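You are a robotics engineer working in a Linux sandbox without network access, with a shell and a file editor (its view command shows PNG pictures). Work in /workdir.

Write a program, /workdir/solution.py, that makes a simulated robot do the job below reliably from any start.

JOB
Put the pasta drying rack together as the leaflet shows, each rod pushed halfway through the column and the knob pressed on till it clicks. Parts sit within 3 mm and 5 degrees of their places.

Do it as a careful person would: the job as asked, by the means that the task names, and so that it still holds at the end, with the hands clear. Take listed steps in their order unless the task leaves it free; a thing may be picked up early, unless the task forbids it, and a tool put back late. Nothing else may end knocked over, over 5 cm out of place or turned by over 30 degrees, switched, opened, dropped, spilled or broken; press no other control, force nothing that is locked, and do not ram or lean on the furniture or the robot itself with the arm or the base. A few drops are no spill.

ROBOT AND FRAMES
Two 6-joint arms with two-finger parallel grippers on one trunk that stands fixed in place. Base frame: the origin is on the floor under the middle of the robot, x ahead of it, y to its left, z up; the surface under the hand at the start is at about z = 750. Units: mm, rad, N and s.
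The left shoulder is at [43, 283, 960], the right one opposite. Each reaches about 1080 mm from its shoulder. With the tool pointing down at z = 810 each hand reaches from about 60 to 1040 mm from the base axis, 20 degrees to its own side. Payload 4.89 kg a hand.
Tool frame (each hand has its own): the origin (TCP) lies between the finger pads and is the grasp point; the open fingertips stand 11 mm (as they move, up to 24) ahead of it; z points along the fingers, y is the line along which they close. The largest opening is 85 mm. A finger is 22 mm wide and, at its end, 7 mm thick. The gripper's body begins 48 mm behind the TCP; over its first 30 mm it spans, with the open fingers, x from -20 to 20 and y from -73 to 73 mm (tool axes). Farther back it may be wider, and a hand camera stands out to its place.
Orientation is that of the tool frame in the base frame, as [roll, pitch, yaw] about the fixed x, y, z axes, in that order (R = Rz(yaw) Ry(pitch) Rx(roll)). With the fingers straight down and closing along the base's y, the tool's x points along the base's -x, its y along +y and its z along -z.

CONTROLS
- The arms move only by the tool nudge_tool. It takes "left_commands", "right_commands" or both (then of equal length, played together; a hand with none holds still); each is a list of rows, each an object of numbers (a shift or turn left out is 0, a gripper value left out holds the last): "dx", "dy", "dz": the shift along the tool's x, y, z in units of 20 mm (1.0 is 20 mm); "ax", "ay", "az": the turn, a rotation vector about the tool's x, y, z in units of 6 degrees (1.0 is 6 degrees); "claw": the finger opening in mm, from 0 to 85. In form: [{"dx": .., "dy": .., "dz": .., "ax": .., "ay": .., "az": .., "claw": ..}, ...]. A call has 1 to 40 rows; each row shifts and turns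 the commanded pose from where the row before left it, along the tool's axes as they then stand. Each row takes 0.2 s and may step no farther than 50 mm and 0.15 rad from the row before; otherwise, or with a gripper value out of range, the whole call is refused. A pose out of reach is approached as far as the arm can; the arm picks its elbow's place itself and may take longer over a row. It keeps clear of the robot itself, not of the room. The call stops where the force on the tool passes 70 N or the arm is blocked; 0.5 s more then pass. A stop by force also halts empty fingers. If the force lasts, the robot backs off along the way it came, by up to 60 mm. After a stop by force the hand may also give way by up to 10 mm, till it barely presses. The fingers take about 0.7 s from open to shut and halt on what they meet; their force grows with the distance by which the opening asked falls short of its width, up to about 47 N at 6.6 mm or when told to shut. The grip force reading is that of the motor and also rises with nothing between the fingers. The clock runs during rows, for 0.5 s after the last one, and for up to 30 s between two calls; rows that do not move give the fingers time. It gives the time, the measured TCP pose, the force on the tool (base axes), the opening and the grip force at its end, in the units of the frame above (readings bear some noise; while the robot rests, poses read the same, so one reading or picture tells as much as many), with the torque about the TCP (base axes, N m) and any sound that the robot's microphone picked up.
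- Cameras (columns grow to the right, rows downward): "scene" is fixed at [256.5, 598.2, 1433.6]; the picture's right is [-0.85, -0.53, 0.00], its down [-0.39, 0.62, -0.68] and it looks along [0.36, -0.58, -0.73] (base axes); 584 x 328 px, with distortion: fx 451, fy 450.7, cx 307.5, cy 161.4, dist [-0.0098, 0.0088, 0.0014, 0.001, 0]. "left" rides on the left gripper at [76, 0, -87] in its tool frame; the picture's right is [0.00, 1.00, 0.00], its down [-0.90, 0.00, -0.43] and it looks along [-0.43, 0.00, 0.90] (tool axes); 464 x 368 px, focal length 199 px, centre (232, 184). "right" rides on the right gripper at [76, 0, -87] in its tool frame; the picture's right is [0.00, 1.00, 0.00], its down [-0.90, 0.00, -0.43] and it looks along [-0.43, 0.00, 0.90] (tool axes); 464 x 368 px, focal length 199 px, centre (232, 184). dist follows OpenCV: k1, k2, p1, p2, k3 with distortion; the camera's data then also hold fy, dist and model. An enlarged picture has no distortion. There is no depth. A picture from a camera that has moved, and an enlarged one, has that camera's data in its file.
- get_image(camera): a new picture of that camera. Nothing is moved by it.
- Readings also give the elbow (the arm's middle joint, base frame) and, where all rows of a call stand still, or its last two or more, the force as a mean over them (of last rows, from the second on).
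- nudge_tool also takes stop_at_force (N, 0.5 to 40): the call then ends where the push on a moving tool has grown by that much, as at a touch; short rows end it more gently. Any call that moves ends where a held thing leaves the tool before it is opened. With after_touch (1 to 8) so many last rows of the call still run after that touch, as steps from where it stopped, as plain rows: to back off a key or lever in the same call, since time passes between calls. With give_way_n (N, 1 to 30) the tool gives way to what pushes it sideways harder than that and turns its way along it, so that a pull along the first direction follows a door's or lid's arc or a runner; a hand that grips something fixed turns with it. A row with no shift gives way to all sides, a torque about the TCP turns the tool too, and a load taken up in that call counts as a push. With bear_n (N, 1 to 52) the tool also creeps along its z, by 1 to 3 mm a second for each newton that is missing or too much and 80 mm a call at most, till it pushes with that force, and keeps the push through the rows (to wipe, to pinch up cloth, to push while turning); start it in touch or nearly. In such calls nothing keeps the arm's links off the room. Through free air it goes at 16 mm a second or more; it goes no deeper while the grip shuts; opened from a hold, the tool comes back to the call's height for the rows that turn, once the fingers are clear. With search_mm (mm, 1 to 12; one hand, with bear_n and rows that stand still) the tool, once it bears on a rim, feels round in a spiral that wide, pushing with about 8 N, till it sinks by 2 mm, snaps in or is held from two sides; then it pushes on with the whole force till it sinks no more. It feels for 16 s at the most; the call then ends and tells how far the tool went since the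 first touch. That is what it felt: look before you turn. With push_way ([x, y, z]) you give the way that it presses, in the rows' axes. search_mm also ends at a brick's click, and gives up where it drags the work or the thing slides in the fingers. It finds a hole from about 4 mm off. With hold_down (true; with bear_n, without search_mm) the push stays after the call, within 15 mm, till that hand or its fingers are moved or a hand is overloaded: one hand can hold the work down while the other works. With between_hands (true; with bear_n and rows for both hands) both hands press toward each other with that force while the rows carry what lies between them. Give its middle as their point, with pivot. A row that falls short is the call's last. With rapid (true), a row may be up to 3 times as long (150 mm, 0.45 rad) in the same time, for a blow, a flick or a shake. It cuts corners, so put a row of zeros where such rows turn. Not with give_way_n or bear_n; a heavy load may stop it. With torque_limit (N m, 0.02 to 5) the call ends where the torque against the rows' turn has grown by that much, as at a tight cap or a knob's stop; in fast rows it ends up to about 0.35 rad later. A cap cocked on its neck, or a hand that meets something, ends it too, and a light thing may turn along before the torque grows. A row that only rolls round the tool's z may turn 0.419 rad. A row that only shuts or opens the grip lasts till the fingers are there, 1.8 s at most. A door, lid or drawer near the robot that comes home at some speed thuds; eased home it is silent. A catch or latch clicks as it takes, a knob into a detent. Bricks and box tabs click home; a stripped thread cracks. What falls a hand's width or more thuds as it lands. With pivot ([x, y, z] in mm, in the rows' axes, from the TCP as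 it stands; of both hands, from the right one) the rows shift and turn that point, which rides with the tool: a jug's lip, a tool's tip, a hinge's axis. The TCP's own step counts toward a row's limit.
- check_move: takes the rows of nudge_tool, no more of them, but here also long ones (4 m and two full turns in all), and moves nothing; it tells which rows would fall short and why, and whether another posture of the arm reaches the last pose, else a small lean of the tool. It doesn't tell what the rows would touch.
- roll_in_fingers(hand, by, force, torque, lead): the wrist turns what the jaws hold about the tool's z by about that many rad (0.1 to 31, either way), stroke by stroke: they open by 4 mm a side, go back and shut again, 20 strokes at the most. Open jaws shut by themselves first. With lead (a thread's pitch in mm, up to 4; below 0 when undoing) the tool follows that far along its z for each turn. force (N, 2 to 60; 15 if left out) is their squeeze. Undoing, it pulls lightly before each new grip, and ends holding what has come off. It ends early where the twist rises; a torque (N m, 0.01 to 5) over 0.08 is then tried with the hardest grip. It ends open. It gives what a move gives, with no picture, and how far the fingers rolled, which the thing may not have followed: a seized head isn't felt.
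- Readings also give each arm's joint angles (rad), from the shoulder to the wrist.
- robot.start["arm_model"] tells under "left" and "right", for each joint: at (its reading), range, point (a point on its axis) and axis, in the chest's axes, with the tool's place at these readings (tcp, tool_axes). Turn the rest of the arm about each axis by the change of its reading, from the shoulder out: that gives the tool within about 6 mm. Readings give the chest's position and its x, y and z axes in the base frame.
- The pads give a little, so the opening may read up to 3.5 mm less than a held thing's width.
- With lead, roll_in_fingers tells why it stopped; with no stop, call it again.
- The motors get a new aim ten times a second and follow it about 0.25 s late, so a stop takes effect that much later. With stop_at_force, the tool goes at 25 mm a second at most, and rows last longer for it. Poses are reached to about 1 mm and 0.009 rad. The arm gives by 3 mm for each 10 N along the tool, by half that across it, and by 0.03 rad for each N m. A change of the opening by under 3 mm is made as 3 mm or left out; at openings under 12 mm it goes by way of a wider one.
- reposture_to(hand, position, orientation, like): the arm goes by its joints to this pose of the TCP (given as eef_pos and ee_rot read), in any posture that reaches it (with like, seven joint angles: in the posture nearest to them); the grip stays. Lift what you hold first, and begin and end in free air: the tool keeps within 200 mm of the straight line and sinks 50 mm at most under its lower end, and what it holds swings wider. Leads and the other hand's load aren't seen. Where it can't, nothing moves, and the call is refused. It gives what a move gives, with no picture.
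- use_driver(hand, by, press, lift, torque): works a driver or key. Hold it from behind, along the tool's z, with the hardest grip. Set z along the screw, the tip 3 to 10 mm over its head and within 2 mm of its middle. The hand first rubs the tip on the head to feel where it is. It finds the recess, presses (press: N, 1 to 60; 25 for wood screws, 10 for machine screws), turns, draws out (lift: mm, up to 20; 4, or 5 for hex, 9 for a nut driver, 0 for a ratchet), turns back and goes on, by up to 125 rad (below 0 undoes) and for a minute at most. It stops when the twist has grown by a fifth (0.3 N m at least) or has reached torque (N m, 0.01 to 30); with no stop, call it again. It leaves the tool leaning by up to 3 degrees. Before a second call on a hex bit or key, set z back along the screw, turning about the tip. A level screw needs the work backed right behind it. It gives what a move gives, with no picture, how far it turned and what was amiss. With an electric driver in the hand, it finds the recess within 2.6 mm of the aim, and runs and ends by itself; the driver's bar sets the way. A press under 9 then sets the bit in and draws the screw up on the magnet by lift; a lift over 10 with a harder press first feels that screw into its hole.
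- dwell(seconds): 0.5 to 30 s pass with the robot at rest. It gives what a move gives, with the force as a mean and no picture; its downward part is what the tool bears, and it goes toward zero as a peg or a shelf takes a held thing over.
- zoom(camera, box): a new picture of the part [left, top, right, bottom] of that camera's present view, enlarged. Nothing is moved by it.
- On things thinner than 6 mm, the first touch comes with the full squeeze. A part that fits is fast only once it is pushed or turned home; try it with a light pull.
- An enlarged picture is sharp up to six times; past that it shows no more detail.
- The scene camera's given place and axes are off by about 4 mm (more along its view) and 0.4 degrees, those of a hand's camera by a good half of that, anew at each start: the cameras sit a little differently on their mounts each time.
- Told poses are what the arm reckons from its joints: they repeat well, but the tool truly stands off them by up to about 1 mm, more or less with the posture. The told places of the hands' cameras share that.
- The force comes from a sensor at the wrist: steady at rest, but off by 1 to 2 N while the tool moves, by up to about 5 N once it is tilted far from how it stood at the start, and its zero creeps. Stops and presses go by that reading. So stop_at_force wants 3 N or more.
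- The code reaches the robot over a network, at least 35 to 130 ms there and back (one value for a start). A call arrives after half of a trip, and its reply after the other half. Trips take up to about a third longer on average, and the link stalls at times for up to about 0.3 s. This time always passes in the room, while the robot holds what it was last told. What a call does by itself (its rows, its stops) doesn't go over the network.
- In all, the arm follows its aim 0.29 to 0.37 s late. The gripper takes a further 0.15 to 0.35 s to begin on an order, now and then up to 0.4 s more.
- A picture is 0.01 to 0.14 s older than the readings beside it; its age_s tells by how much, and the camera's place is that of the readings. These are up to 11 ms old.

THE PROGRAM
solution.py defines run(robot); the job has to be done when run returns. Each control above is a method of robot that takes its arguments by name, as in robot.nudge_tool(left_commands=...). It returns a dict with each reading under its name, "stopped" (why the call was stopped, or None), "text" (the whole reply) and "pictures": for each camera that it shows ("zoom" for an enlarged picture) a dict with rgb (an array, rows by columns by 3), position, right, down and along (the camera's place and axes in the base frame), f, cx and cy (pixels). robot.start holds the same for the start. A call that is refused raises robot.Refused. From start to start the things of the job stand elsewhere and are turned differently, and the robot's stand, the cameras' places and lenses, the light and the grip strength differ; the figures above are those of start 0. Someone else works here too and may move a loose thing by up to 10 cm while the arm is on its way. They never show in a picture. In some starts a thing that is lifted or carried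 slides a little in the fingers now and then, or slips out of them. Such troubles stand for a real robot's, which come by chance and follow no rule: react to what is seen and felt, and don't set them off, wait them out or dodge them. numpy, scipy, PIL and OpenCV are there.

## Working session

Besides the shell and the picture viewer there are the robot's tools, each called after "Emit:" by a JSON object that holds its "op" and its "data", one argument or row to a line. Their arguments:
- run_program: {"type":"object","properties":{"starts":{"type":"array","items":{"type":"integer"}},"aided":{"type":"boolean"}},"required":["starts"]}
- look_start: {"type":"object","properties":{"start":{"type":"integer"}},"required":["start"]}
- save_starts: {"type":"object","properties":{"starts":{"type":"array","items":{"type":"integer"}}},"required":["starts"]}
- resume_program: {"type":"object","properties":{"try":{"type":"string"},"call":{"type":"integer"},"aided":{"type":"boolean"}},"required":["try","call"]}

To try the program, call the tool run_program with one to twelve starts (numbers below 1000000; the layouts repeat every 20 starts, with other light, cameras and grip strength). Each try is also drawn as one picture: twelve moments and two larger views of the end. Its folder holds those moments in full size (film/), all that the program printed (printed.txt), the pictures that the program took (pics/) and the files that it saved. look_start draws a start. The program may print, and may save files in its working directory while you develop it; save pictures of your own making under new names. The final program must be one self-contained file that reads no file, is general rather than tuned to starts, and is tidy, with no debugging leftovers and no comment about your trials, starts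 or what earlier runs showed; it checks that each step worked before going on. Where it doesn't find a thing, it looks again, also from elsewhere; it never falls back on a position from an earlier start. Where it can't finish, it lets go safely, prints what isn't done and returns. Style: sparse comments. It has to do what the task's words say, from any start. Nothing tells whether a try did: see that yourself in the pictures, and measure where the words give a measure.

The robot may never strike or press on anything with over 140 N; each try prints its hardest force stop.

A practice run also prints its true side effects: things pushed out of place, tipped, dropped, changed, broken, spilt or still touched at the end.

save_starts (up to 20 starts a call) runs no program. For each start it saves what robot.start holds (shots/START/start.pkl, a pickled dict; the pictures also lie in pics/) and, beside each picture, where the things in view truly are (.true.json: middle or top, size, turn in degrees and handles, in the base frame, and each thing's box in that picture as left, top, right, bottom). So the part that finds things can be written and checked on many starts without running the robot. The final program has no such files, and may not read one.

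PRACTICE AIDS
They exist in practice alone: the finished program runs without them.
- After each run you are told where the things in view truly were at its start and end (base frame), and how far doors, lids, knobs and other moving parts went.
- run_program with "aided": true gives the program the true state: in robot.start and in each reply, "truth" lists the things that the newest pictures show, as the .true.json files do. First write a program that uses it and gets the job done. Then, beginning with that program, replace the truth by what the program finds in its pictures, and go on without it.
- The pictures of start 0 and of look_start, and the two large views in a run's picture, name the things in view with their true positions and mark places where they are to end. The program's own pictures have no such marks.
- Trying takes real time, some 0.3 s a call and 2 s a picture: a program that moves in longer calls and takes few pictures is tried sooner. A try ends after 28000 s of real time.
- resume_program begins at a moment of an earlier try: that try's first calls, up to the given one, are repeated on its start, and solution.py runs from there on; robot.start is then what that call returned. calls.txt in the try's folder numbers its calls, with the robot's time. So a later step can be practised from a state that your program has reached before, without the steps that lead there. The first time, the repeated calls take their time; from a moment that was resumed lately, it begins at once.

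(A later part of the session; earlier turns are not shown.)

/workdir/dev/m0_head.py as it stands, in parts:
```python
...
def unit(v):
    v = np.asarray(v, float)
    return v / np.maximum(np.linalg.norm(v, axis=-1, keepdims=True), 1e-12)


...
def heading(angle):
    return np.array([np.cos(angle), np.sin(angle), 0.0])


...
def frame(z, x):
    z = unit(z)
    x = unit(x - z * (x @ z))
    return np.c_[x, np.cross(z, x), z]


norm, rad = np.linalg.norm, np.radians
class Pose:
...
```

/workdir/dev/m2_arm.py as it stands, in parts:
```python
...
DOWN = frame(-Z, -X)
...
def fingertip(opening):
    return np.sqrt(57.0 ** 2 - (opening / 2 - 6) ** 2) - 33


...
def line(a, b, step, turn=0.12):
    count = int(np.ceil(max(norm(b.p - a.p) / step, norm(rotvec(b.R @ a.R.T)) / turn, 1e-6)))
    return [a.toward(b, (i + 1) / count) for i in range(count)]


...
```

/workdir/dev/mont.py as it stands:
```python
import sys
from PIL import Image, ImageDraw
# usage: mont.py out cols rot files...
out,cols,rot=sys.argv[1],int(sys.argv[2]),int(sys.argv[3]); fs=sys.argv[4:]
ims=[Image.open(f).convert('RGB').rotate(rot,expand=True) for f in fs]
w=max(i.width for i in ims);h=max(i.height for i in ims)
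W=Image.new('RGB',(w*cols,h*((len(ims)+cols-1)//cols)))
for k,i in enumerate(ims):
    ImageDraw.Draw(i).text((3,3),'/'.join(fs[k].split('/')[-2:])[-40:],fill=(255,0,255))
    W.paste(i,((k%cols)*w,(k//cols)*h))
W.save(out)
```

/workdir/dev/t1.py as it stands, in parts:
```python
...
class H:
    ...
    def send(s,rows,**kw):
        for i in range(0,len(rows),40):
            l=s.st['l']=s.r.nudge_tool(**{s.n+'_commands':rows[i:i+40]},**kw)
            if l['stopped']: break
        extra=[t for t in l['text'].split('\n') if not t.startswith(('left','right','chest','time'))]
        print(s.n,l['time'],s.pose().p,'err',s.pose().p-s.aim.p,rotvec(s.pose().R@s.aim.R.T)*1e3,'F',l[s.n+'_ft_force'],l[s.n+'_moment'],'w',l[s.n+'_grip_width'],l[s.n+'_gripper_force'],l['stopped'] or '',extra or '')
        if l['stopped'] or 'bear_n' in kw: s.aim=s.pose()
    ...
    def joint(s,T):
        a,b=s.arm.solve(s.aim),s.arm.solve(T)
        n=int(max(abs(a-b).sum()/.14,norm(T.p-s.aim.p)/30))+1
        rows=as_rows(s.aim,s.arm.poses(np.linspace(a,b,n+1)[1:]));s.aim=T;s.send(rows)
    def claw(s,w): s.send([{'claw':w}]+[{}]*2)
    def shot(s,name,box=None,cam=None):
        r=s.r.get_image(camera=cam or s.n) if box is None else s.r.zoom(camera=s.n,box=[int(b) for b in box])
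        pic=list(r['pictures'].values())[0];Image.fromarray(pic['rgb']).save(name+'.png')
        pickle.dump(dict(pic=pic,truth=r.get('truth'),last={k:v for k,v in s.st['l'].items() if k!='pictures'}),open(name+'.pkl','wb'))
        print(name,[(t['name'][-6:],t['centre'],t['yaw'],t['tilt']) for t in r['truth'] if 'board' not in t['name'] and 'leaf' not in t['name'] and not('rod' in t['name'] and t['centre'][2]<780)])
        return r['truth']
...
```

Emit:
{"op": "run_program", "data": {
  "starts": [0],
  "aided": true
}}

```text
start 0: the program ran to its end; ended at 67 s after 37 calls; force stops 0; side effects: drier rod1 is still touched; picture: runs/005_start0/film.png
truly, at the start (base frame, mm): pasta rack foot middle [634.0, 83.0, 762.0], turned -14.0 degrees; rack column middle [599.0, 316.0, 783.0], turned -86.0 degrees; drying rod middle [576.0, -80.0, 775.0], turned 1.0 degrees; drying rod middle [576.0, -120.0, 775.0], turned 1.0 degrees; drying rod middle [577.0, -160.0, 775.0], turned 1.0 degrees; drying rod middle [577.0, -200.0, 775.0], turned 1.0 degrees; drying rod middle [577.0, -240.0, 775.0], turned 1.0 degrees; drying rod middle [578.0, -280.0, 775.0], turned 1.0 degrees; rack knob middle [490.0, 252.0, 774.0], turned 173.0 degrees; rod board middle [577.0, -181.0, 763.0], turned -89.0 degrees; column board middle [599.0, 332.0, 762.0], turned -86.0 degrees; pasta rack leaflet middle [901.0, -40.0, 883.0], turned -87.0 degrees
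truly, at the end (base frame, mm): pasta rack foot middle [634.0, 83.0, 762.0], turned -14.0 degrees; rack column middle [634.0, 83.0, 898.0], turned 167.0 degrees; drying rod middle [638.0, -99.0, 914.0], turned 91.0 degrees; drying rod middle [576.0, -120.0, 775.0], turned 1.0 degrees; drying rod middle [577.0, -160.0, 775.0], turned 1.0 degrees; drying rod middle [577.0, -200.0, 775.0], turned 1.0 degrees; drying rod middle [577.0, -240.0, 775.0], turned 1.0 degrees; drying rod middle [578.0, -280.0, 775.0], turned 1.0 degrees; rack knob middle [490.0, 252.0, 774.0], turned 173.0 degrees; rod board middle [577.0, -181.0, 763.0], turned -89.0 degrees; column board middle [599.0, 332.0, 762.0], turned -86.0 degrees; pasta rack leaflet middle [901.0, -40.0, 883.0], turned -87.0 degrees
k foot', [634.0, 83.0, 762.0], -14.0, 0), ('column', [634.0, 83.0, 898.0], 167.0, 0), ('k knob', [490.0, 252.0, 774.0], 173.0, 0)]
left 41.8 [ 601.9  346.4 1039.6] err [  1.9  -3.6 -10.4] [17.62  6.93 -7.65] F [0.0, -0.4, -0.4] [0.07, -0.01, -0.01] w 84.7 0.0  
right 47.4 [510.4 -81.2 865.5] err [ 0.4  -0.21  0.11] [0.35 0.62 4.32] F [0.8, -0.5, -0.5] [0.1, 0.07, 0.03] w 85.1 0.1  
right 49.5 [510.5 -81.3 865.3] err [ 0.5  -0.31 -0.09] [0.49 1.62 5.42] F [0.9, -0.4, -0.4] [0.08, 0.09, 0.02] w 29.9 0.0  
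r0 [('k foot', [634.0, 83.0, 762.0], -14.0, 0), ('column', [634.0, 83.0, 898.0], 167.0, 0), ('k knob', [490.0, 252.0, 774.0], 173.0, 0)]
right 51.8 [509.7 -81.6 785.4] err [-0.3  -0.61  0.01] [0.49 1.62 5.42] F [0.5, -0.3, 0.0] [0.05, 0.08, 0.02] w 29.9 0.1  
right 53.7 [509.7 -81.4 785.5] err [-0.3  -0.41  0.11] [0.49 1.62 3.42] F [0.5, 1.1, 0.2] [0.05, 0.06, -0.02] w 9.7 46.2  
right 55.9 [509.7 -81.6 925.2] err [-0.3  -0.61 -0.19] [0.48 2.62 5.42] F [0.4, -0.3, -0.9] [0.06, 0.02, 0.02] w 9.7 46.8  
r1 [('k foot', [634.0, 83.0, 762.0], -14.0, 0), ('column', [634.0, 83.0, 898.0], 167.0, 0), ('ng rod', [575.0, -81.0, 915.0], 1.0, 11), ('k knob', [490.0, 252.0, 774.0], 173.0, 0)]
r1z [('k foot', [634.0, 83.0, 762.0], -14.0, 0), ('column', [634.0, 83.0, 898.0], 167.0, 0), ('ng rod', [575.0, -81.0, 915.0], 1.0, 11), ('k knob', [490.0, 252.0, 774.0], 173.0, 0)]
right 57.7 [ 509.6 -181.1  925.5] err [-0.4  -0.11  0.11] [-1.34 -3.4   1.32] F [0.5, 0.4, -0.7] [-0.03, 0.06, -0.05] w 9.7 46.7  
right 64.9 [ 640.1 -184.1  910.9] err [-0.18 -0.46  0.4 ] [ 2.09 -3.57 -0.36] F [1.1, 0.7, -0.9] [-0.06, 0.14, 0.05] w 9.7 46.5  
r2 [('k foot', [634.0, 83.0, 762.0], -14.0, 0), ('column', [634.0, 83.0, 898.0], 167.0, 0), ('ng rod', [639.0, -119.0, 900.0], 91.0, 12), ('k knob', [490.0, 252.0, 774.0], 173.0, 0)]
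r2z [('k foot', [634.0, 83.0, 762.0], -14.0, 0), ('column', [634.0, 83.0, 898.0], 167.0, 0), ('ng rod', [639.0, -119.0, 900.0], 91.0, 12), ('k knob', [490.0, 252.0, 774.0], 173.0, 0)]
right 66.3 [ 639.2 -163.9  924.8] err [-0.66 -0.25  0.3 ] [ 2.05 -1.84 -0.36] F [1.5, 0.1, -1.0] [0.05, 0.16, 0.09] w 9.7 47.3  
r3z [('k foot', [634.0, 83.0, 762.0], -14.0, 0), ('column', [634.0, 83.0, 898.0], 167.0, 0), ('ng rod', [638.0, -99.0, 914.0], 91.0, 12), ('k knob', [490.0, 252.0, 774.0], 173.0, 0)]
s [('k foot', [634.0, 83.0, 762.0], -14.0, 0), ('column', [634.0, 83.0, 898.0], 167.0, 0), ('ng rod', [638.0, -99.0, 914.0], 91.0, 12), ('k knob', [490.0, 252.0, 774.0], 173.0, 0)]
```

```bash
cd /workdir; R=runs/005_start0; head -26 $R/printed.txt | cut -c1-400 | sed "s/, ('k knob.*//"; python3 dev/mont.py pics/m.png 4 0 $R/c[0124].png $R/r0.png $R/r1.png $R/r1z.png $R/r2.png $R/r2z.png $R/r3z.png $R/s.png
```

```text
[0.12 0.3  1.47 1.77 1.57 0.12] [0.124, 0.3, 0.0, 1.471, 1.773, 1.571, 0.124] [-0.09  0.18  1.68  1.86  1.57 -0.09] [-0.093, 0.18, 0.0, 1.679, 1.859, 1.567, -0.094]
left 2.2 [575.  313.2 889.4] err [ 0.64 -0.28 -0.03] [-0.54  0.36  2.08] F [-0.9, -1.1, -0.5] [0.14, -0.09, -0.09] w 85.1 0.0  
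left 3.9 [575.1 313.3 889.2] err [ 0.74 -0.18 -0.23] [0.41 1.43 1.48] F [-0.6, -1.5, -0.2] [0.17, -0.08, -0.12] w 60.5 0.1  
left 6.1 [574.6 312.9 788.9] err [ 0.24 -0.58 -0.53] [0.41 1.43 1.48] F [-0.9, -1.5, -0.2] [0.19, -0.11, -0.09] w 60.5 0.0  
left 8.1 [574.6 312.9 789. ] err [ 0.24 -0.58 -0.43] [-0.54  0.36  2.08] F [-1.2, -1.8, 0.0] [0.23, -0.13, -0.13] w 33.2 47.2  
left 10.9 [573.7 313.  989.1] err [-0.66 -0.48 -0.33] [-0.45  1.37  1.98] F [-0.8, -1.2, -2.6] [0.14, 0.0, -0.11] w 33.2 46.9  
c0 [('k foot', [634.0, 83.0, 762.0], -14.0, 0), ('column', [599.0, 315.0, 983.0], -85.0, 90)
[-0.05 -0.86 -0.5 ]
left 17.7 [633.4  88.9 962.8] err [-0.65 -0.22 -0.4 ] [-2.4  -3.75  2.19] F [-1.9, -0.3, -1.5] [0.0, -0.13, 0.22] w 33.2 47.2  
left 19.5 [633.5  89.  901.1] err [-0.55 -0.12 -0.1 ] [-2.4  -3.75  2.19] F [-2.1, -1.0, -1.4] [0.05, -0.15, 0.26] w 33.2 46.4  
c1 [('k foot', [634.0, 83.0, 762.0], -14.0, 0), ('column', [633.0, 83.0, 926.0], 167.0, 0)
left 23.7 [633.8  88.6 873.7] err [-0.25 -0.52  3.5 ] [-2.46 -4.74  1.92] F [-2.1, -0.7, 1.0] [0.05, -0.22, 0.29] w 33.2 47.0 stopped in row 16 (left hand): the force on the tool changed by as much as was asked; the commanded pose now lies on the row's line, as far along as the tool got ["stopped in row 16 (left hand): the force on the tool changed by as much as was asked; the commanded pose now l
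c2 [('k foot', [634.0, 83.0, 762.0], -14.0, 0), ('column', [633.0, 83.0, 899.0], 167.0, 0)
left 25.9 [633.7  88.6 873.7] err [-0.1  0.   0. ] [-0.06 -1.    1.73] F [-1.1, 0.1, 8.3] [0.09, -0.12, 0.29] w 33.2 47.1  
c3_10 [('k foot', [634.0, 83.0, 762.0], -14.0, 0), ('column', [633.0, 83.0, 899.0], 167.0, 0)
left 28.1 [633.7  88.7 873.6] err [ 0.   0.1 -0.1] [-4.96  0.77 -0.87] F [-2.1, 0.3, 23.9] [0.28, 0.17, 0.2] w 33.2 46.9  
c3_25 [('k foot', [634.0, 83.0, 762.0], -14.0, 0), ('column', [633.0, 83.0, 899.0], 167.0, 0)
left 30.3 [633.8  88.9 871.5] err [ 0.1  0.2 -2.1] [-14.09  -1.15   1.49] F [-7.1, -0.3, 40.1] [-0.19, 0.21, 0.26] w 33.2 46.9  
c3_45 [('k foot', [634.0, 83.0, 762.0], -14.0, 0), ('column', [633.0, 83.0, 898.0], 167.0, 0)
left 34.0 [634.1  89.2 871.5] err [0.3 0.3 0. ] [-1.94  1.08 -1.75] F [-1.7, -0.9, 0.4] [0.06, -0.11, 0.2] w 84.7 0.1  
c4 [('k foot', [634.0, 83.0, 762.0], -14.0, 0), ('column', [634.0, 83.0, 899.0], 167.0, 0)
left 35.6 [638.8 192.9 915.9] err [  0.2   -1.04 -13.42] [21.35  5.82 -5.36] F [-1.6, -1.2, 0.5] [0.09, -0.11, 0.16] w 84.7 0.1  
c5 [('k foot', [634.0, 83.0, 762.0], -14.0, 0), ('column', [634.0, 83.0, 898.0], 167.0, 0)
left 41.8 [ 601.9  346.4 1039.6] err [  1.9  -3.6 -10.4] [17.62  6.93 -7.65] F [0.0, -0.4, -0.4] [0.07, -0.01, -0.01] w 84.7 0.0  
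right 47.4 [510.4 -81.2 865.5] err [ 0.4  -0.21  0.11] [0.35 0.62 4.32] F [0.8, -0.5, -0.5] [0.1, 0.07, 0.03] w 85.1 0.1  
right 49.5 [510.5 -81.3 865.3] err [ 0.5  -0.31 -0.09] [0.49 1.62 5.42] F [0.9, -0.4, -0.4] [0.08, 0.09, 0.02] w 29.9 0.0  
```

View /workdir/pics/m.png

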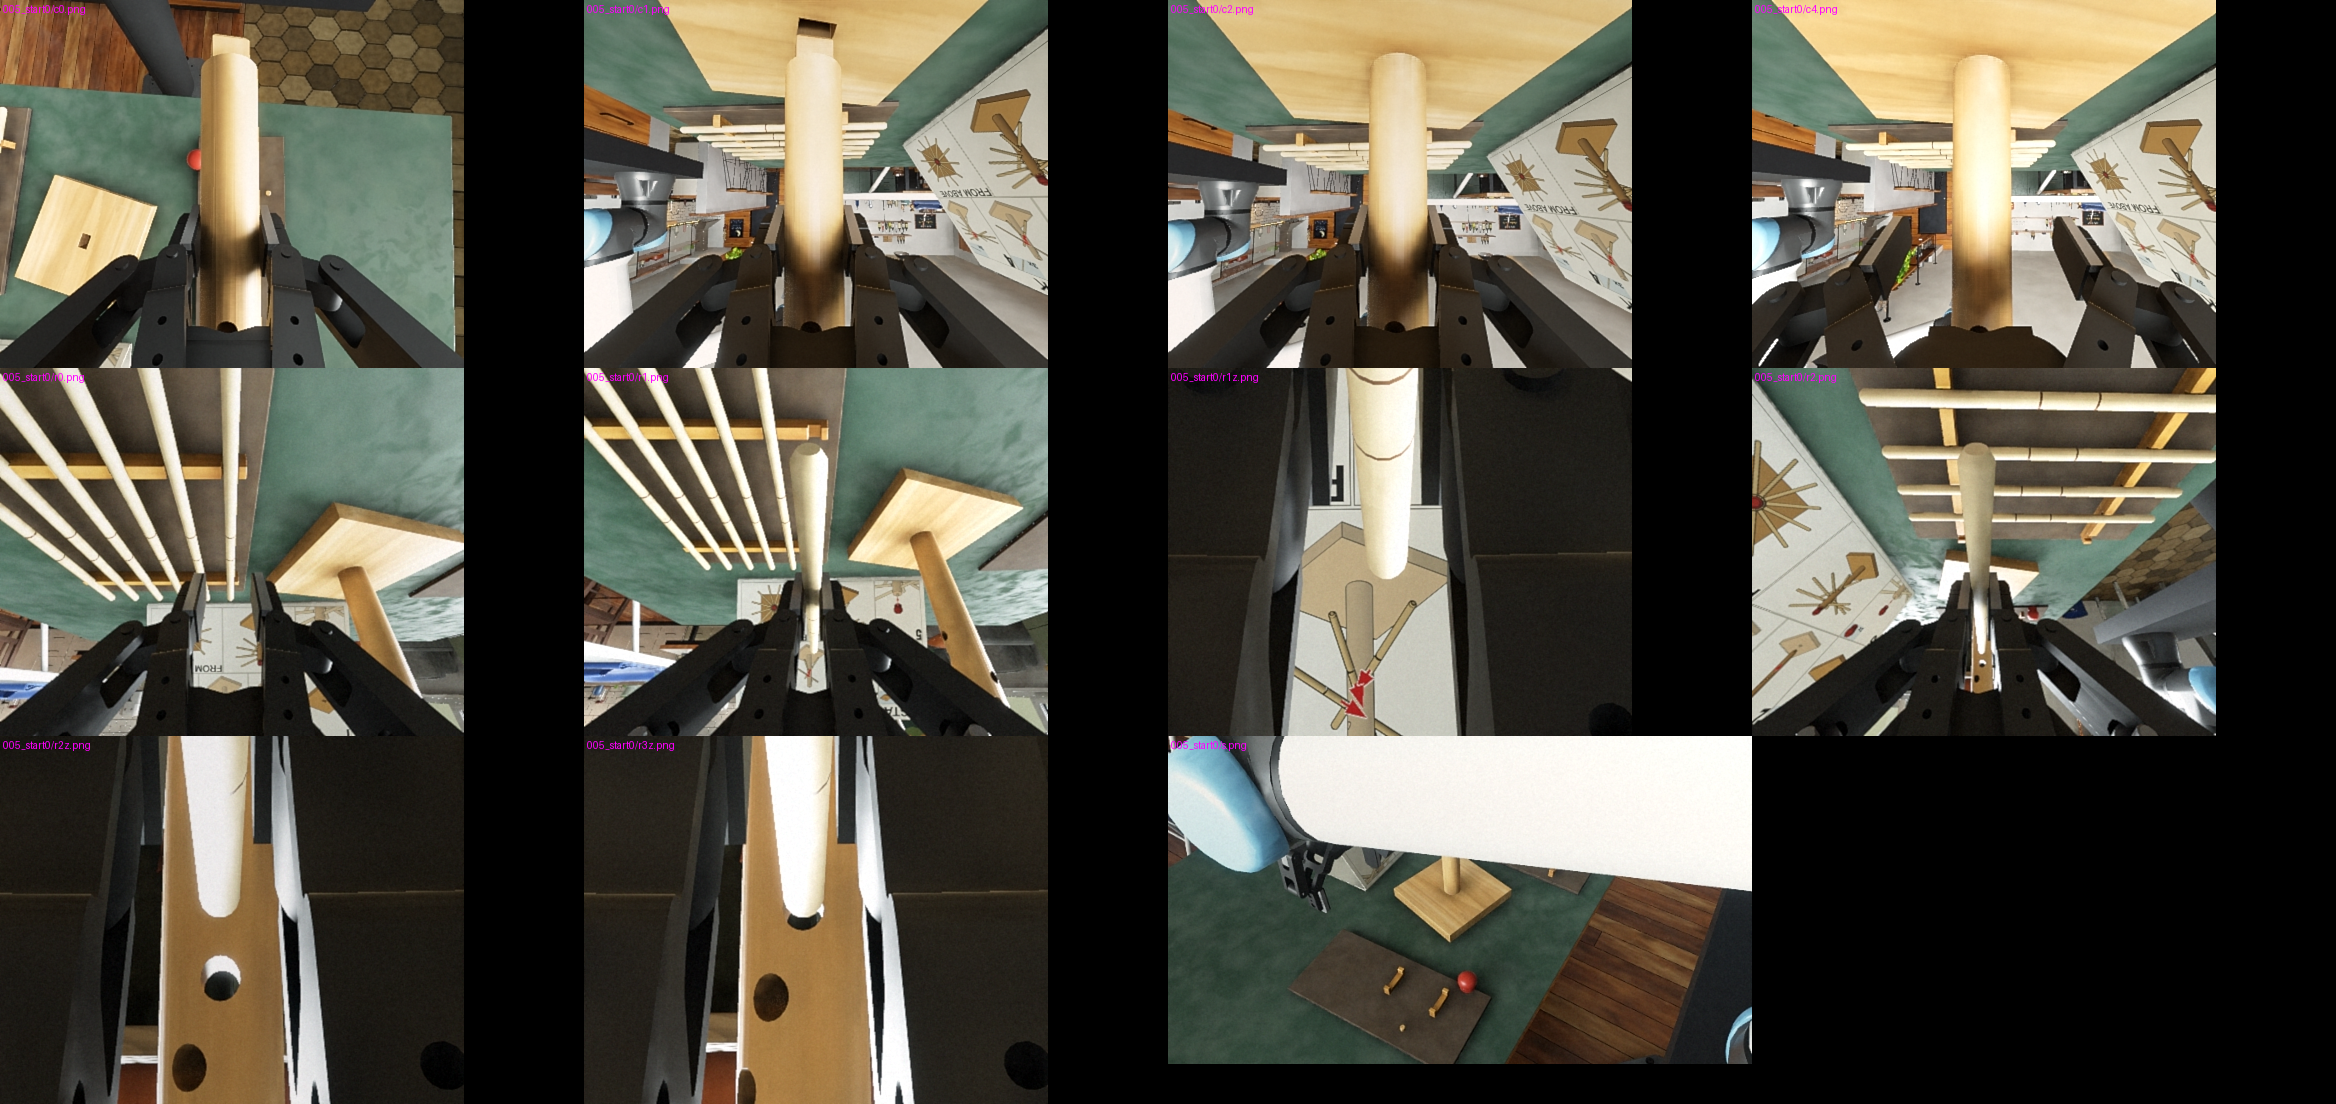

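```bash
cd /workdir/dev; sed '/^def run/,$d' t1.py > tH.py; cat > t2.py <<'E'
def run(robot):
    st={'l':robot.dwell(seconds=.5)}
    print(list(robot.start.keys()))
    robot.start.setdefault('arm_model',{h:dict(point=[[60,420*s,0]],range=[[-2.96706, 2.96706], [-1.65806, 1.95477], [0.0, 0.0], [0.03491, 2.86234], [-1.15192, 4.76475], [-2.96706, 2.96706], [-3.05433, 3.05433]]) for h,s in(('left',1),('right',-1))})
    robot.start.setdefault('chest position',[0,0,960])
    L=H(robot,'left',st);R=H(robot,'right',st)
    d=heading(rad(-13.8+105))
    Rm=frame(np.array([.7,-.5,-.5]),-Z);L.joint(Pose([500,190,990],Rm))
    for k,s in enumerate((10,6,4,4,10,10,20,30,30,30,15,13)):
        R.line(R.aim+d*s,3,stop_at_force=6);R.send([{}]*3);L.shot(f'l{k:02}')
    R.shot('r0');R.claw(30);R.shot('r1');R.line(R.aim+Z*40+d*-30);L.shot('l20');R.shot('r2')
E
cat m0_head.py m2_arm.py tH.py t2.py > ../solution.py
```

```text
(no output)
```

Emit:
{"op": "resume_program", "data": {
  "try": "runs/005_start0",
  "call": 37,
  "aided": true
}}

```text
start 0: the program ran to its end; ended at 118 s after 44 calls; force stops 0; side effects: none; picture: runs/006_start0/film.png
truly, at the start (base frame, mm): pasta rack foot middle [634.0, 83.0, 762.0], turned -14.0 degrees; rack column middle [599.0, 316.0, 783.0], turned -86.0 degrees; drying rod middle [576.0, -80.0, 775.0], turned 1.0 degrees; drying rod middle [576.0, -120.0, 775.0], turned 1.0 degrees; drying rod middle [577.0, -160.0, 775.0], turned 1.0 degrees; drying rod middle [577.0, -200.0, 775.0], turned 1.0 degrees; drying rod middle [577.0, -240.0, 775.0], turned 1.0 degrees; drying rod middle [578.0, -280.0, 775.0], turned 1.0 degrees; rack knob middle [490.0, 252.0, 774.0], turned 173.0 degrees; rod board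 middle [577.0, -181.0, 763.0], turned -89.0 degrees; column board middle [599.0, 332.0, 762.0], turned -86.0 degrees; pasta rack leaflet middle [901.0, -40.0, 883.0], turned -87.0 degrees
truly, at the end (base frame, mm): pasta rack foot middle [634.0, 84.0, 762.0], turned -14.0 degrees; rack column middle [634.0, 85.0, 898.0], turned 166.0 degrees; drying rod middle [635.0, 53.0, 913.0], turned 93.0 degrees; drying rod middle [576.0, -120.0, 775.0], turned 1.0 degrees; drying rod middle [577.0, -160.0, 775.0], turned 1.0 degrees; drying rod middle [577.0, -200.0, 775.0], turned 1.0 degrees; drying rod middle [577.0, -240.0, 775.0], turned 1.0 degrees; drying rod middle [578.0, -280.0, 775.0], turned 1.0 degrees; rack knob middle [490.0, 252.0, 774.0], turned 173.0 degrees; rod board middle [577.0, -181.0, 763.0], turned -89.0 degrees; pasta rack leaflet middle [901.0, -40.0, 883.0], turned -87.0 degrees; column board middle [599.0, 332.0, 762.0], turned -86.0 degrees
2] w 9.7 47.2 stopped in row 3 (right hand): the force on the tool changed by as much as was asked; the commanded pose now lies on the row's line, as far along as the tool got ["stopped in row 3 (right hand): the force on the tool changed by as much as was asked; the commanded pose now lies on the row's line, as far along as the tool got"]
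right 107.1 [637.8 -38.4 927.4] err [-0.1 -0.1  0.3] [-2.98 -0.94 -1.49] F [1.8, 0.0, -0.8] [0.04, 0.23, 0.14] w 9.7 46.7  
l09 [('k foot', [634.0, 84.0, 762.0], -14.0, 0), ('column', [635.0, 84.0, 899.0], 166.0, 1), ('ng rod', [636.0, 26.0, 915.0], 91.0, 13), ('k knob', [490.0, 252.0, 774.0], 173.0, 0)]
right 109.1 [636.9 -23.9 927.3] err [-0.69 -0.6   0.2 ] [-2.98 -0.94 -1.49] F [1.4, -0.4, -1.2] [0.11, 0.16, 0.09] w 9.7 46.9  
right 110.5 [636.8 -23.9 927.3] err [-0.79 -0.6   0.2 ] [-2.98 -0.94 -1.49] F [1.4, -0.5, -1.1] [0.1, 0.18, 0.12] w 9.7 46.8  
l10 [('k foot', [634.0, 84.0, 762.0], -14.0, 0), ('column', [634.0, 85.0, 899.0], 166.0, 0), ('ng rod', [636.0, 41.0, 915.0], 91.0, 13), ('k knob', [490.0, 252.0, 774.0], 173.0, 0)]
right 112.5 [637.2 -10.6 927. ] err [-0.11 -0.29 -0.1 ] [-2.98 -0.94 -1.49] F [1.3, -0.3, -0.9] [0.07, 0.15, 0.1] w 9.7 46.4  
right 113.9 [637.2 -10.7 927.1] err [-0.11 -0.39  0.  ] [-2.98 -0.94 -1.49] F [1.2, -0.4, -1.2] [0.1, 0.14, 0.1] w 9.7 47.1  
l11 [('k foot', [634.0, 84.0, 762.0], -14.0, 0), ('column', [635.0, 85.0, 899.0], 166.0, 1), ('ng rod', [636.0, 54.0, 915.0], 91.0, 14), ('k knob', [490.0, 252.0, 774.0], 173.0, 0)]
r0 [('k foot', [634.0, 84.0, 762.0], -14.0, 0), ('column', [635.0, 85.0, 899.0], 166.0, 1), ('ng rod', [636.0, 54.0, 915.0], 91.0, 14), ('k knob', [490.0, 252.0, 774.0], 173.0, 0)]
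right 116.1 [637.2 -10.7 927. ] err [-0.11 -0.39 -0.1 ] [-2.98 -0.94 -1.49] F [1.4, -0.6, -0.8] [0.13, 0.14, 0.09] w 29.9 0.1  
r1 [('k foot', [634.0, 84.0, 762.0], -14.0, 0), ('column', [634.0, 85.0, 898.0], 166.0, 0), ('ng rod', [635.0, 53.0, 913.0], 93.0, 15), ('k knob', [490.0, 252.0, 774.0], 173.0, 0)]
right 117.6 [638.1 -40.6 967.2] err [ 0.16 -0.3   0.1 ] [-2.   -0.05 -1.  ] F [1.7, 0.6, -0.9] [-0.02, 0.21, 0.1] w 29.9 0.0  
l20 [('k foot', [634.0, 84.0, 762.0], -14.0, 0), ('column', [634.0, 85.0, 898.0], 166.0, 0), ('ng rod', [635.0, 53.0, 913.0], 93.0, 15), ('k knob', [490.0, 252.0, 774.0], 173.0, 0)]
r2 [('k foot', [634.0, 84.0, 762.0], -14.0, 0), ('column', [634.0, 85.0, 898.0], 166.0, 0), ('ng rod', [635.0, 53.0, 913.0], 93.0, 15), ('k knob', [490.0, 252.0, 774.0], 173.0, 0)]
```

```bash
cd /workdir; R=runs/006_start0; cat $R/printed.txt | sed "s/, ('k knob.*//; s/: the force on.*//; s/err \[[^]]*\] \[[^]]*\]//; s/\.0//g" | sed -n '2,33p' | cut -c1-170; python3 dev/mont.py pics/m.png 4 180 $R/l03.png $R/l20.png $R/r0.png $R/r1.png
```

```text
left 74.1 [500.2 190.1 990.5]  F [1.2, 1.3, 0.5] [-08, 0.17, -0.21] w 84.7 0  
right 75.7 [ 639.5 -153.8  924.8]  F [1.4, -0.1, -0.8] [03, 0.15, 0.1] w 9.7 47  
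right 77.1 [ 639.5 -153.8  924.8]  F [1.3, -0.3, -0.7] [06, 0.13, 09] w 9.7 46.7  
l00 [('k foot', [634, 83, 762], -14, 0), ('column', [634, 83, 898], 167, 0), ('ng rod', [638, -89, 914], 91, 12)
right 78.5 [ 639.4 -147.9  924.9]  F [1.4, 0.2, -1.1] [04, 0.14, 09] w 9.7 47.3  
right 79.9 [ 639.4 -148.1  924.8]  F [1.5, 0.3, -0.8] [02, 0.17, 09] w 9.7 47.3  
l01 [('k foot', [634, 83, 762], -14, 0), ('column', [634, 83, 898], 167, 0), ('ng rod', [638, -83, 914], 91, 12)
right 81.2 [ 639.1 -143.7  924.7]  F [1.5, -0.2, -0.8] [06, 0.16, 0.1] w 9.7 46.8  
right 82.6 [ 639.1 -143.8  924.6]  F [1.5, 0, -0.9] [05, 0.17, 0.1] w 9.7 46.9  
l02 [('k foot', [634, 83, 762], -14, 0), ('column', [634, 83, 898], 167, 0), ('ng rod', [638, -79, 914], 91, 12)
right 84 [ 639.5 -140.2  924.7]  F [1.5, -0.2, -0.7] [06, 0.17, 09] w 9.7 47.1  
right 85.4 [ 639.4 -140.2  924.7]  F [1.6, -0.3, -1] [08, 0.19, 0.11] w 9.7 47  
l03 [('k foot', [634, 83, 762], -14, 0), ('column', [634, 83, 898], 167, 0), ('ng rod', [638, -75, 914], 91, 12)
right 87.2 [ 638.9 -129.9  924.7]  F [1.3, -0.4, -1] [0.16, 0.15, 0.1] w 9.7 46.8  
right 88.5 [ 638.9 -130.   924.7]  F [1.6, -0.2, -1] [07, 0.17, 0.1] w 9.7 46.6  
l04 [('k foot', [634, 83, 762], -14, 0), ('column', [634, 83, 898], 167, 0), ('ng rod', [637, -65, 914], 91, 12)
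right 90.3 [ 638.3 -119.7  924.4]  F [1.3, -0.7, -1] [0.17, 0.14, 07] w 9.7 47.2  
right 91.7 [ 638.3 -119.7  924.5]  F [1.3, -0.3, -0.9] [0.1, 0.15, 08] w 9.7 47  
l05 [('k foot', [634, 83, 762], -14, 0), ('column', [634, 83, 898], 167, 0), ('ng rod', [637, -55, 914], 91, 12)
right 94.1 [638.5 -99.6 924.9]  F [1.7, -0.4, -1.2] [0.1, 0.19, 0.16] w 9.7 46.9  
right 95.5 [638.4 -99.5 924.8]  F [1.6, -0.3, -1.2] [0.12, 0.19, 0.15] w 9.7 46.9  
l06 [('k foot', [634, 83, 762], -14, 0), ('column', [634, 83, 899], 167, 0), ('ng rod', [637, -35, 914], 91, 12)
right 98.5 [636.9 -69.1 924.4]  F [1.6, -0.5, -1] [0.1, 0.18, 0.1] w 9.7 46.7  
right 99.9 [636.9 -69.3 924.4]  F [1.2, -0.4, -0.8] [09, 0.12, 07] w 9.7 47  
l07 [('k foot', [634, 83, 762], -14, 0), ('column', [634, 83, 898], 167, 0), ('ng rod', [636, -5, 913], 91, 12)
right 102.8 [637.4 -41.  925.8]  F [1.8, -3.6, 1.4] [0, 0.14, 09] w 9.7 46.7  
right 104.2 [637.  -40.7 926. ]  F [2, -3.6, 1.5] [-04, 0.16, 0.1] w 9.7 47  
l08 [('k foot', [634, 83, 762], -14, 0), ('column', [634, 88, 899], 166, 2), ('ng rod', [636, 24, 915], 91, 12)
right 105.8 [637.9 -38.3 927.1]  F [1.5, 0.5, -0.7] [-01, 0.19, 0.12] w 9.7 47.2 stopped in row 3 (right hand)
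right 107.1 [637.8 -38.4 927.4]  F [1.8, 0, -0.8] [04, 0.23, 0.14] w 9.7 46.7  
l09 [('k foot', [634, 84, 762], -14, 0), ('column', [635, 84, 899], 166, 1), ('ng rod', [636, 26, 915], 91, 13)
right 109.1 [636.9 -23.9 927.3]  F [1.4, -0.4, -1.2] [0.11, 0.16, 09] w 9.7 46.9  
```

View /workdir/pics/m.png

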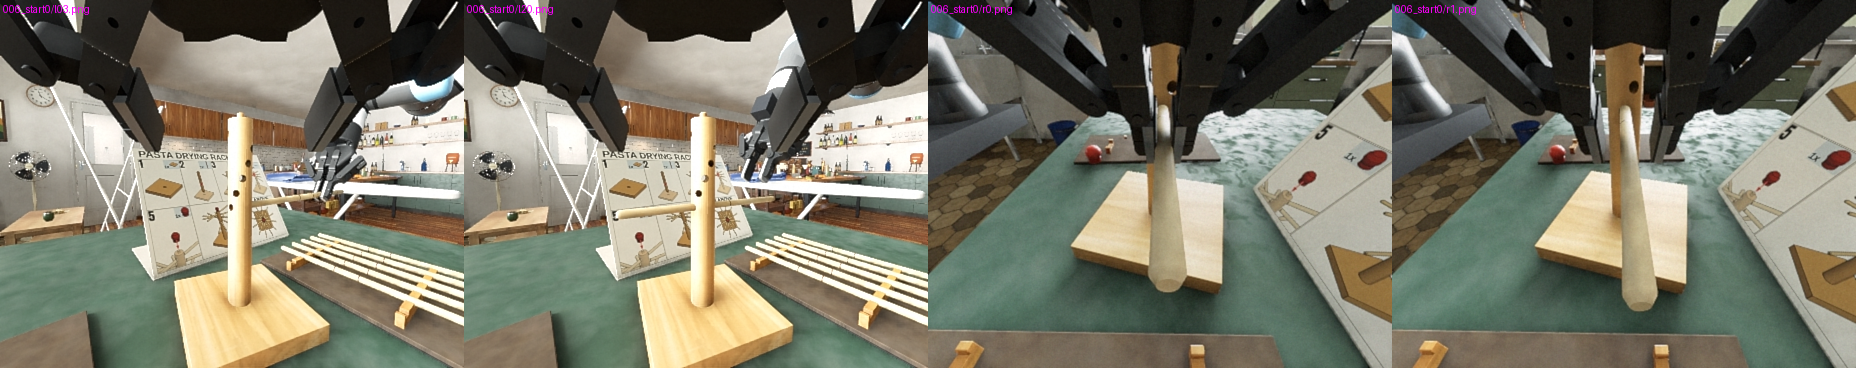

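```bash
cd /workdir/dev; sed -n '1,6p' t2.py | grep -v 'print(list' > t3.py; cat >> t3.py <<'E'
    d=heading(rad(-13.8+105))
    top=np.array([634.3,82.6,1034]); w=heading(rad(-60)); z=np.sin(rad(35))*w-np.cos(rad(35))*Z
    Rm=frame(z,-w); G=Pose(top-6*Z-Rm@[3,0,fingertip(34)-5],Rm)
    L.joint(G+z*-60);L.claw(60);L.shot('h0');L.line(G,10);L.claw(0);L.shot('h1')
    for k,s in enumerate((25,40,40,40,37)):
        R.line(R.aim+d*s,5,stop_at_force=12);R.send([{}]*3);L.shot(f'l{k:02}')
    R.shot('r0');R.claw(45);R.shot('r1');R.line(R.aim+Z*40+d*-30);R.shot('r2');L.claw(70);L.line(G+z*-60);L.shot('l20')
    R.joint(Pose([560,-300,1050],DOWN))
    K=np.array([490,251.6,776]);G=Pose(K+Z*10,DOWN)
    L.line(L.aim+Y*100);L.joint(G+Z*250);L.line(G+Z*60);L.claw(55);L.shot('k0');L.line(G,10);L.claw(0);L.line(G+Z*330,25);L.shot('k1');L.shot('k1z',[174,175,290,267])
    T=Pose(top+Z*28,DOWN);L.line(T+Z*50,25);L.shot('k2');L.line(T+Z*15,10);L.shot('k3');L.shot('k3z',[174,160,290,252])
    L.line(T+Z*-3,1.5,stop_at_force=5);L.shot('k4')
    for f in(10,15,15):
        L.line(L.aim+Z*-12,1,stop_at_force=f);L.shot('k5');print(st['l'].keys())
    L.claw(55);L.line(T+Z*50);L.shot('k6')
    Rm=frame(unit([-.2,0,-1]),-X);L.joint(Pose(top+Z*230-Rm@[76,0,-87],Rm));L.claw(85);L.shot('top')
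E
cat m0_head.py m2_arm.py tH.py t3.py > ../solution.py
```

```text
(no output)
```

Emit:
{"op": "resume_program", "data": {
  "try": "runs/005_start0",
  "call": 37,
  "aided": true
}}

```text
start 0: the program ran to its end; ended at 153 s after 60 calls; force stops 0; side effects: none; picture: runs/007_start0/film.png
truly, at the start (base frame, mm): pasta rack foot middle [634.0, 83.0, 762.0], turned -14.0 degrees; rack column middle [599.0, 316.0, 783.0], turned -86.0 degrees; drying rod middle [576.0, -80.0, 775.0], turned 1.0 degrees; drying rod middle [576.0, -120.0, 775.0], turned 1.0 degrees; drying rod middle [577.0, -160.0, 775.0], turned 1.0 degrees; drying rod middle [577.0, -200.0, 775.0], turned 1.0 degrees; drying rod middle [577.0, -240.0, 775.0], turned 1.0 degrees; drying rod middle [578.0, -280.0, 775.0], turned 1.0 degrees; rack knob middle [490.0, 252.0, 774.0], turned 173.0 degrees; rod board middle [577.0, -181.0, 763.0], turned -89.0 degrees; column board middle [599.0, 332.0, 762.0], turned -86.0 degrees; pasta rack leaflet middle [901.0, -40.0, 883.0], turned -87.0 degrees
truly, at the end (base frame, mm): pasta rack foot middle [634.0, 83.0, 762.0], turned -14.0 degrees; rack column middle [634.0, 82.0, 898.0], turned 167.0 degrees; drying rod middle [634.0, 81.0, 913.0], turned 91.0 degrees; drying rod middle [576.0, -120.0, 775.0], turned 1.0 degrees; drying rod middle [577.0, -160.0, 775.0], turned 1.0 degrees; drying rod middle [577.0, -200.0, 775.0], turned 1.0 degrees; drying rod middle [577.0, -240.0, 775.0], turned 1.0 degrees; drying rod middle [578.0, -280.0, 775.0], turned 1.0 degrees; rack knob middle [634.0, 82.0, 1051.0], turned 173.0 degrees; rod board middle [577.0, -181.0, 763.0], turned -89.0 degrees; pasta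 rack leaflet middle [901.0, -40.0, 883.0], turned -87.0 degrees
', [634.0, 81.0, 913.0], 91.0, 15), ('k knob', [634.0, 82.0, 1051.0], 173.0, 0)]
dict_keys(['stopped', 'text', 'time', 'left_eef_pos', 'left_ee_rot', 'left_ft_force', 'left_moment', 'left_grip_width', 'left_gripper_force', 'left_joint angles', 'left_elbow', 'right_eef_pos', 'right_ee_rot', 'right_ft_force', 'right_moment', 'right_grip_width', 'right_gripper_force', 'right_joint angles', 'right_elbow', "left joints allow a turn about the tool's z of", 'chest position', 'chest axes', 'heard', 'stopped in row 10 (left hand)', 'truth', 'pictures'])
left 143.6 [ 634.7   82.2 1062.6] err [-0.1  0.1 11.9] [ 0.19 -4.   -1.  ] F [0.1, 0.5, 0.7] [-0.06, 0.01, 0.0] w 31.7 46.6 stopped in row 10 (left hand): the force on the tool changed by as much as was asked; the commanded pose now lies on the row's line, as far along as the tool got ["stopped in row 10 (left hand): the force on the tool changed by as much as was asked; the commanded pose now lies on the row's line, as far along as the tool got"]
k5 [('k foot', [634.0, 83.0, 762.0], -14.0, 0), ('column', [634.0, 82.0, 899.0], 167.0, 0), ('ng rod', [634.0, 81.0, 913.0], 91.0, 15), ('k knob', [634.0, 82.0, 1051.0], 173.0, 0)]
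dict_keys(['stopped', 'text', 'time', 'left_eef_pos', 'left_ee_rot', 'left_ft_force', 'left_moment', 'left_grip_width', 'left_gripper_force', 'left_joint angles', 'left_elbow', 'right_eef_pos', 'right_ee_rot', 'right_ft_force', 'right_moment', 'right_grip_width', 'right_gripper_force', 'right_joint angles', 'right_elbow', "left joints allow a turn about the tool's z of", 'chest position', 'chest axes', 'stopped in row 10 (left hand)', 'truth', 'pictures'])
left 145.8 [ 634.7   82.2 1062.6] err [0. 0. 0.] [0. 0. 0.] F [0.2, 0.3, -0.1] [-0.05, 0.04, 0.0] w 54.8 0.0  
left 147.1 [ 634.5   82.9 1112.2] err [0.2 0.3 0.2] [0.59 3.   0.59] F [0.1, 0.2, -0.7] [-0.03, 0.01, -0.02] w 54.8 0.1  
k6 [('k foot', [634.0, 83.0, 762.0], -14.0, 0), ('column', [634.0, 82.0, 898.0], 167.0, 0), ('ng rod', [634.0, 81.0, 913.0], 91.0, 15), ('k knob', [634.0, 82.0, 1051.0], 173.0, 0)]
left 150.7 [ 692.1   82.7 1162.7] err [ 0.34  0.1  -1.08] [1.55 3.61 8.28] F [-0.6, -0.3, -0.7] [0.05, -0.05, -0.03] w 54.8 0.0  
left 152.5 [ 692.2   82.5 1162.7] err [ 0.44 -0.1  -1.08] [1.56 4.6  0.09] F [-0.6, -0.5, 0.1] [0.07, -0.09, -0.03] w 85.1 0.2  
top [('k foot', [634.0, 83.0, 762.0], -14.0, 0), ('column', [634.0, 82.0, 898.0], 167.0, 0), ('ng rod', [634.0, 81.0, 913.0], 91.0, 15), ('k knob', [634.0, 82.0, 1051.0], 173.0, 0)]
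```

```bash
cd /workdir; R=runs/007_start0; cat $R/printed.txt | grep -v '^dict_keys' | sed "s/: the force on the tool changed by as much as was asked; the commanded pose now lies on the row's line, as far along as the tool got//g; s/err \[[^]]*\] \[[^]]*\]//; s/\.0,/,/g; s/('k foot'[^)]*), //" | cut -c1-190 | grep -v '^[hr][0-9]' | sed -n '4,42p' | grep -v '^k[0-3]'; python3 dev/mont.py pics/m.png 4 180 $R/h0.png $R/l04.png $R/r1.png $R/k0.png $R/k1z.png $R/k2.png $R/k3z.png $R/top.png
```

```text
left 77.9 [ 631.3   89.6 1044.3]  F [-1, 1.2, 1.5] [-0.09, -0.05, 0.04] w 34.1 46.6  
right 79.9 [ 639.4 -139.3  925.1]  F [1.5, 0, -0.5] [0.01, 0.16, 0.09] w 9.7 47.3  
right 81.2 [ 639.3 -139.3  925. ]  F [1.3, 0.2, -0.7] [-0.01, 0.14, 0.07] w 9.7 47.1  
l00 [('column', [634, 83, 899.0], 167, 0), ('ng rod', [638, -75, 914.0], 91, 12), ('k knob', [490, 252, 774.0], 173, 0)]
right 84.0 [637.9 -99.8 924.3]  F [1.6, -0.4, -0.9] [0.07, 0.15, 0.04] w 9.7 46.9  
right 85.4 [637.8 -99.8 924.3]  F [1.7, -0.1, -1.0] [0.04, 0.15, 0.02] w 9.7 46.9  
l01 [('column', [634, 83, 899.0], 167, 0), ('ng rod', [636, -35, 914.0], 91, 12), ('k knob', [490, 252, 774.0], 173, 0)]
right 88.2 [637.5 -59.6 924.4]  F [1.3, 0, -0.9] [0.03, 0.13, 0.07] w 9.7 46.9  
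right 89.5 [637.4 -59.6 924.3]  F [1.4, -0.1, -0.9] [0.05, 0.14, 0.09] w 9.7 46.9  
l02 [('column', [634, 83, 899.0], 167, 0), ('ng rod', [636, 5, 914.0], 91, 12), ('k knob', [490, 252, 774.0], 173, 0)]
right 92.4 [636.1 -20.3 923.8]  F [1.2, -0.1, -1.2] [0.07, 0.11, 0.07] w 9.7 47.0  
right 93.7 [636.1 -20.3 923.9]  F [1.4, -0.1, -1.4] [0.08, 0.13, 0.08] w 9.7 46.8  
l03 [('column', [634, 83, 899.0], 167, 0), ('ng rod', [635, 44, 914.0], 91, 12), ('k knob', [490, 252, 774.0], 173, 0)]
right 96.4 [635.6  16.5 924.1]  F [1.5, -0.5, -0.7] [0.1, 0.17, 0.11] w 9.7 47.0  
right 97.8 [635.6  16.6 924.1]  F [1.5, -0.2, -1.1] [0.09, 0.16, 0.1] w 9.7 46.9  
l04 [('column', [634, 83, 899.0], 167, 0), ('ng rod', [634, 81, 914.0], 91, 13), ('k knob', [490, 252, 774.0], 173, 0)]
right 100.1 [635.6  16.6 924.1]  F [1.7, -0.2, -1.0] [0.1, 0.19, 0.11] w 45.1 0.0  
right 101.5 [635.8 -14.  964. ]  F [1.7, 0.2, -1.0] [0.03, 0.21, 0.1] w 45.1 0.1  
left 103.8 [ 631.2   89.6 1044.3]  F [-1, 1, 0.7] [-0.1, -0.07, 0.05] w 70.0 0.0  
left 105.0 [ 613.7  119.2 1093.7]  F [-0.5, 0.6, 0.6] [-0.05, -0.05, -0.01] w 70.0 0.0  
l20 [('column', [633, 83, 898.0], 167, 0), ('ng rod', [633, 81, 913.0], 91, 15), ('k knob', [490, 252, 774.0], 173, 0)]
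right 110.3 [ 560.7 -301.7 1050. ]  F [0, 0.2, -0.3] [-0.03, 0.01, 0.0] w 45.1 0.1  
left 111.7 [ 613.3  219.1 1093.6]  F [-0.5, 0.6, 0.5] [-0.05, -0.06, 0.0] w 70.0 0.1  
left 115.9 [ 489.8  251.1 1036.6]  F [0.5, 0.3, -0.1] [-0.02, 0.07, 0.0] w 70.0 0.2  
left 117.7 [490.  251.5 845.9]  F [0.3, 0.4, 0.7] [-0.05, 0.05, 0.0] w 70.0 0.1  
left 119.4 [490.3 251.5 845.8]  F [0.2, 0.3, 0.1] [-0.04, 0.04, 0.0] w 54.8 0.0  
left 121.6 [490.6 251.5 786.2]  F [0.1, 0.2, 0.1] [-0.03, -0.01, 0.0] w 54.8 0.2  
left 123.6 [490.5 251.4 786.3]  F [0, -0.2, 0.6] [-0.01, 0, 0.0] w 31.7 47.0  
left 127.2 [ 489.4  251.1 1116.5]  F [0.2, 0.3, -0.6] [-0.03, 0.02, -0.02] w 31.7 46.7  
left 130.2 [ 634.4   81.3 1112.9]  F [0.2, 0.3, 0.1] [-0.04, 0.04, -0.01] w 31.7 46.9  
left 131.9 [ 634.9   81.6 1078. ]  F [0.3, 0.3, 0.5] [-0.04, 0.05, 0.01] w 31.7 46.7  
left 135.6 [ 634.7   81.8 1063.6]  F [0.4, 0.7, 1.5] [-0.06, 0.07, 0.02] w 31.7 46.9 stopped in row 12 (left hand) ["stopped in row 12 (left hand)"]
k4 [('column', [634, 83, 899.0], 167, 0), ('ng rod', [633, 81, 913.0], 91, 15), ('k knob', [634, 82, 1052.0], 173, 0)]
```

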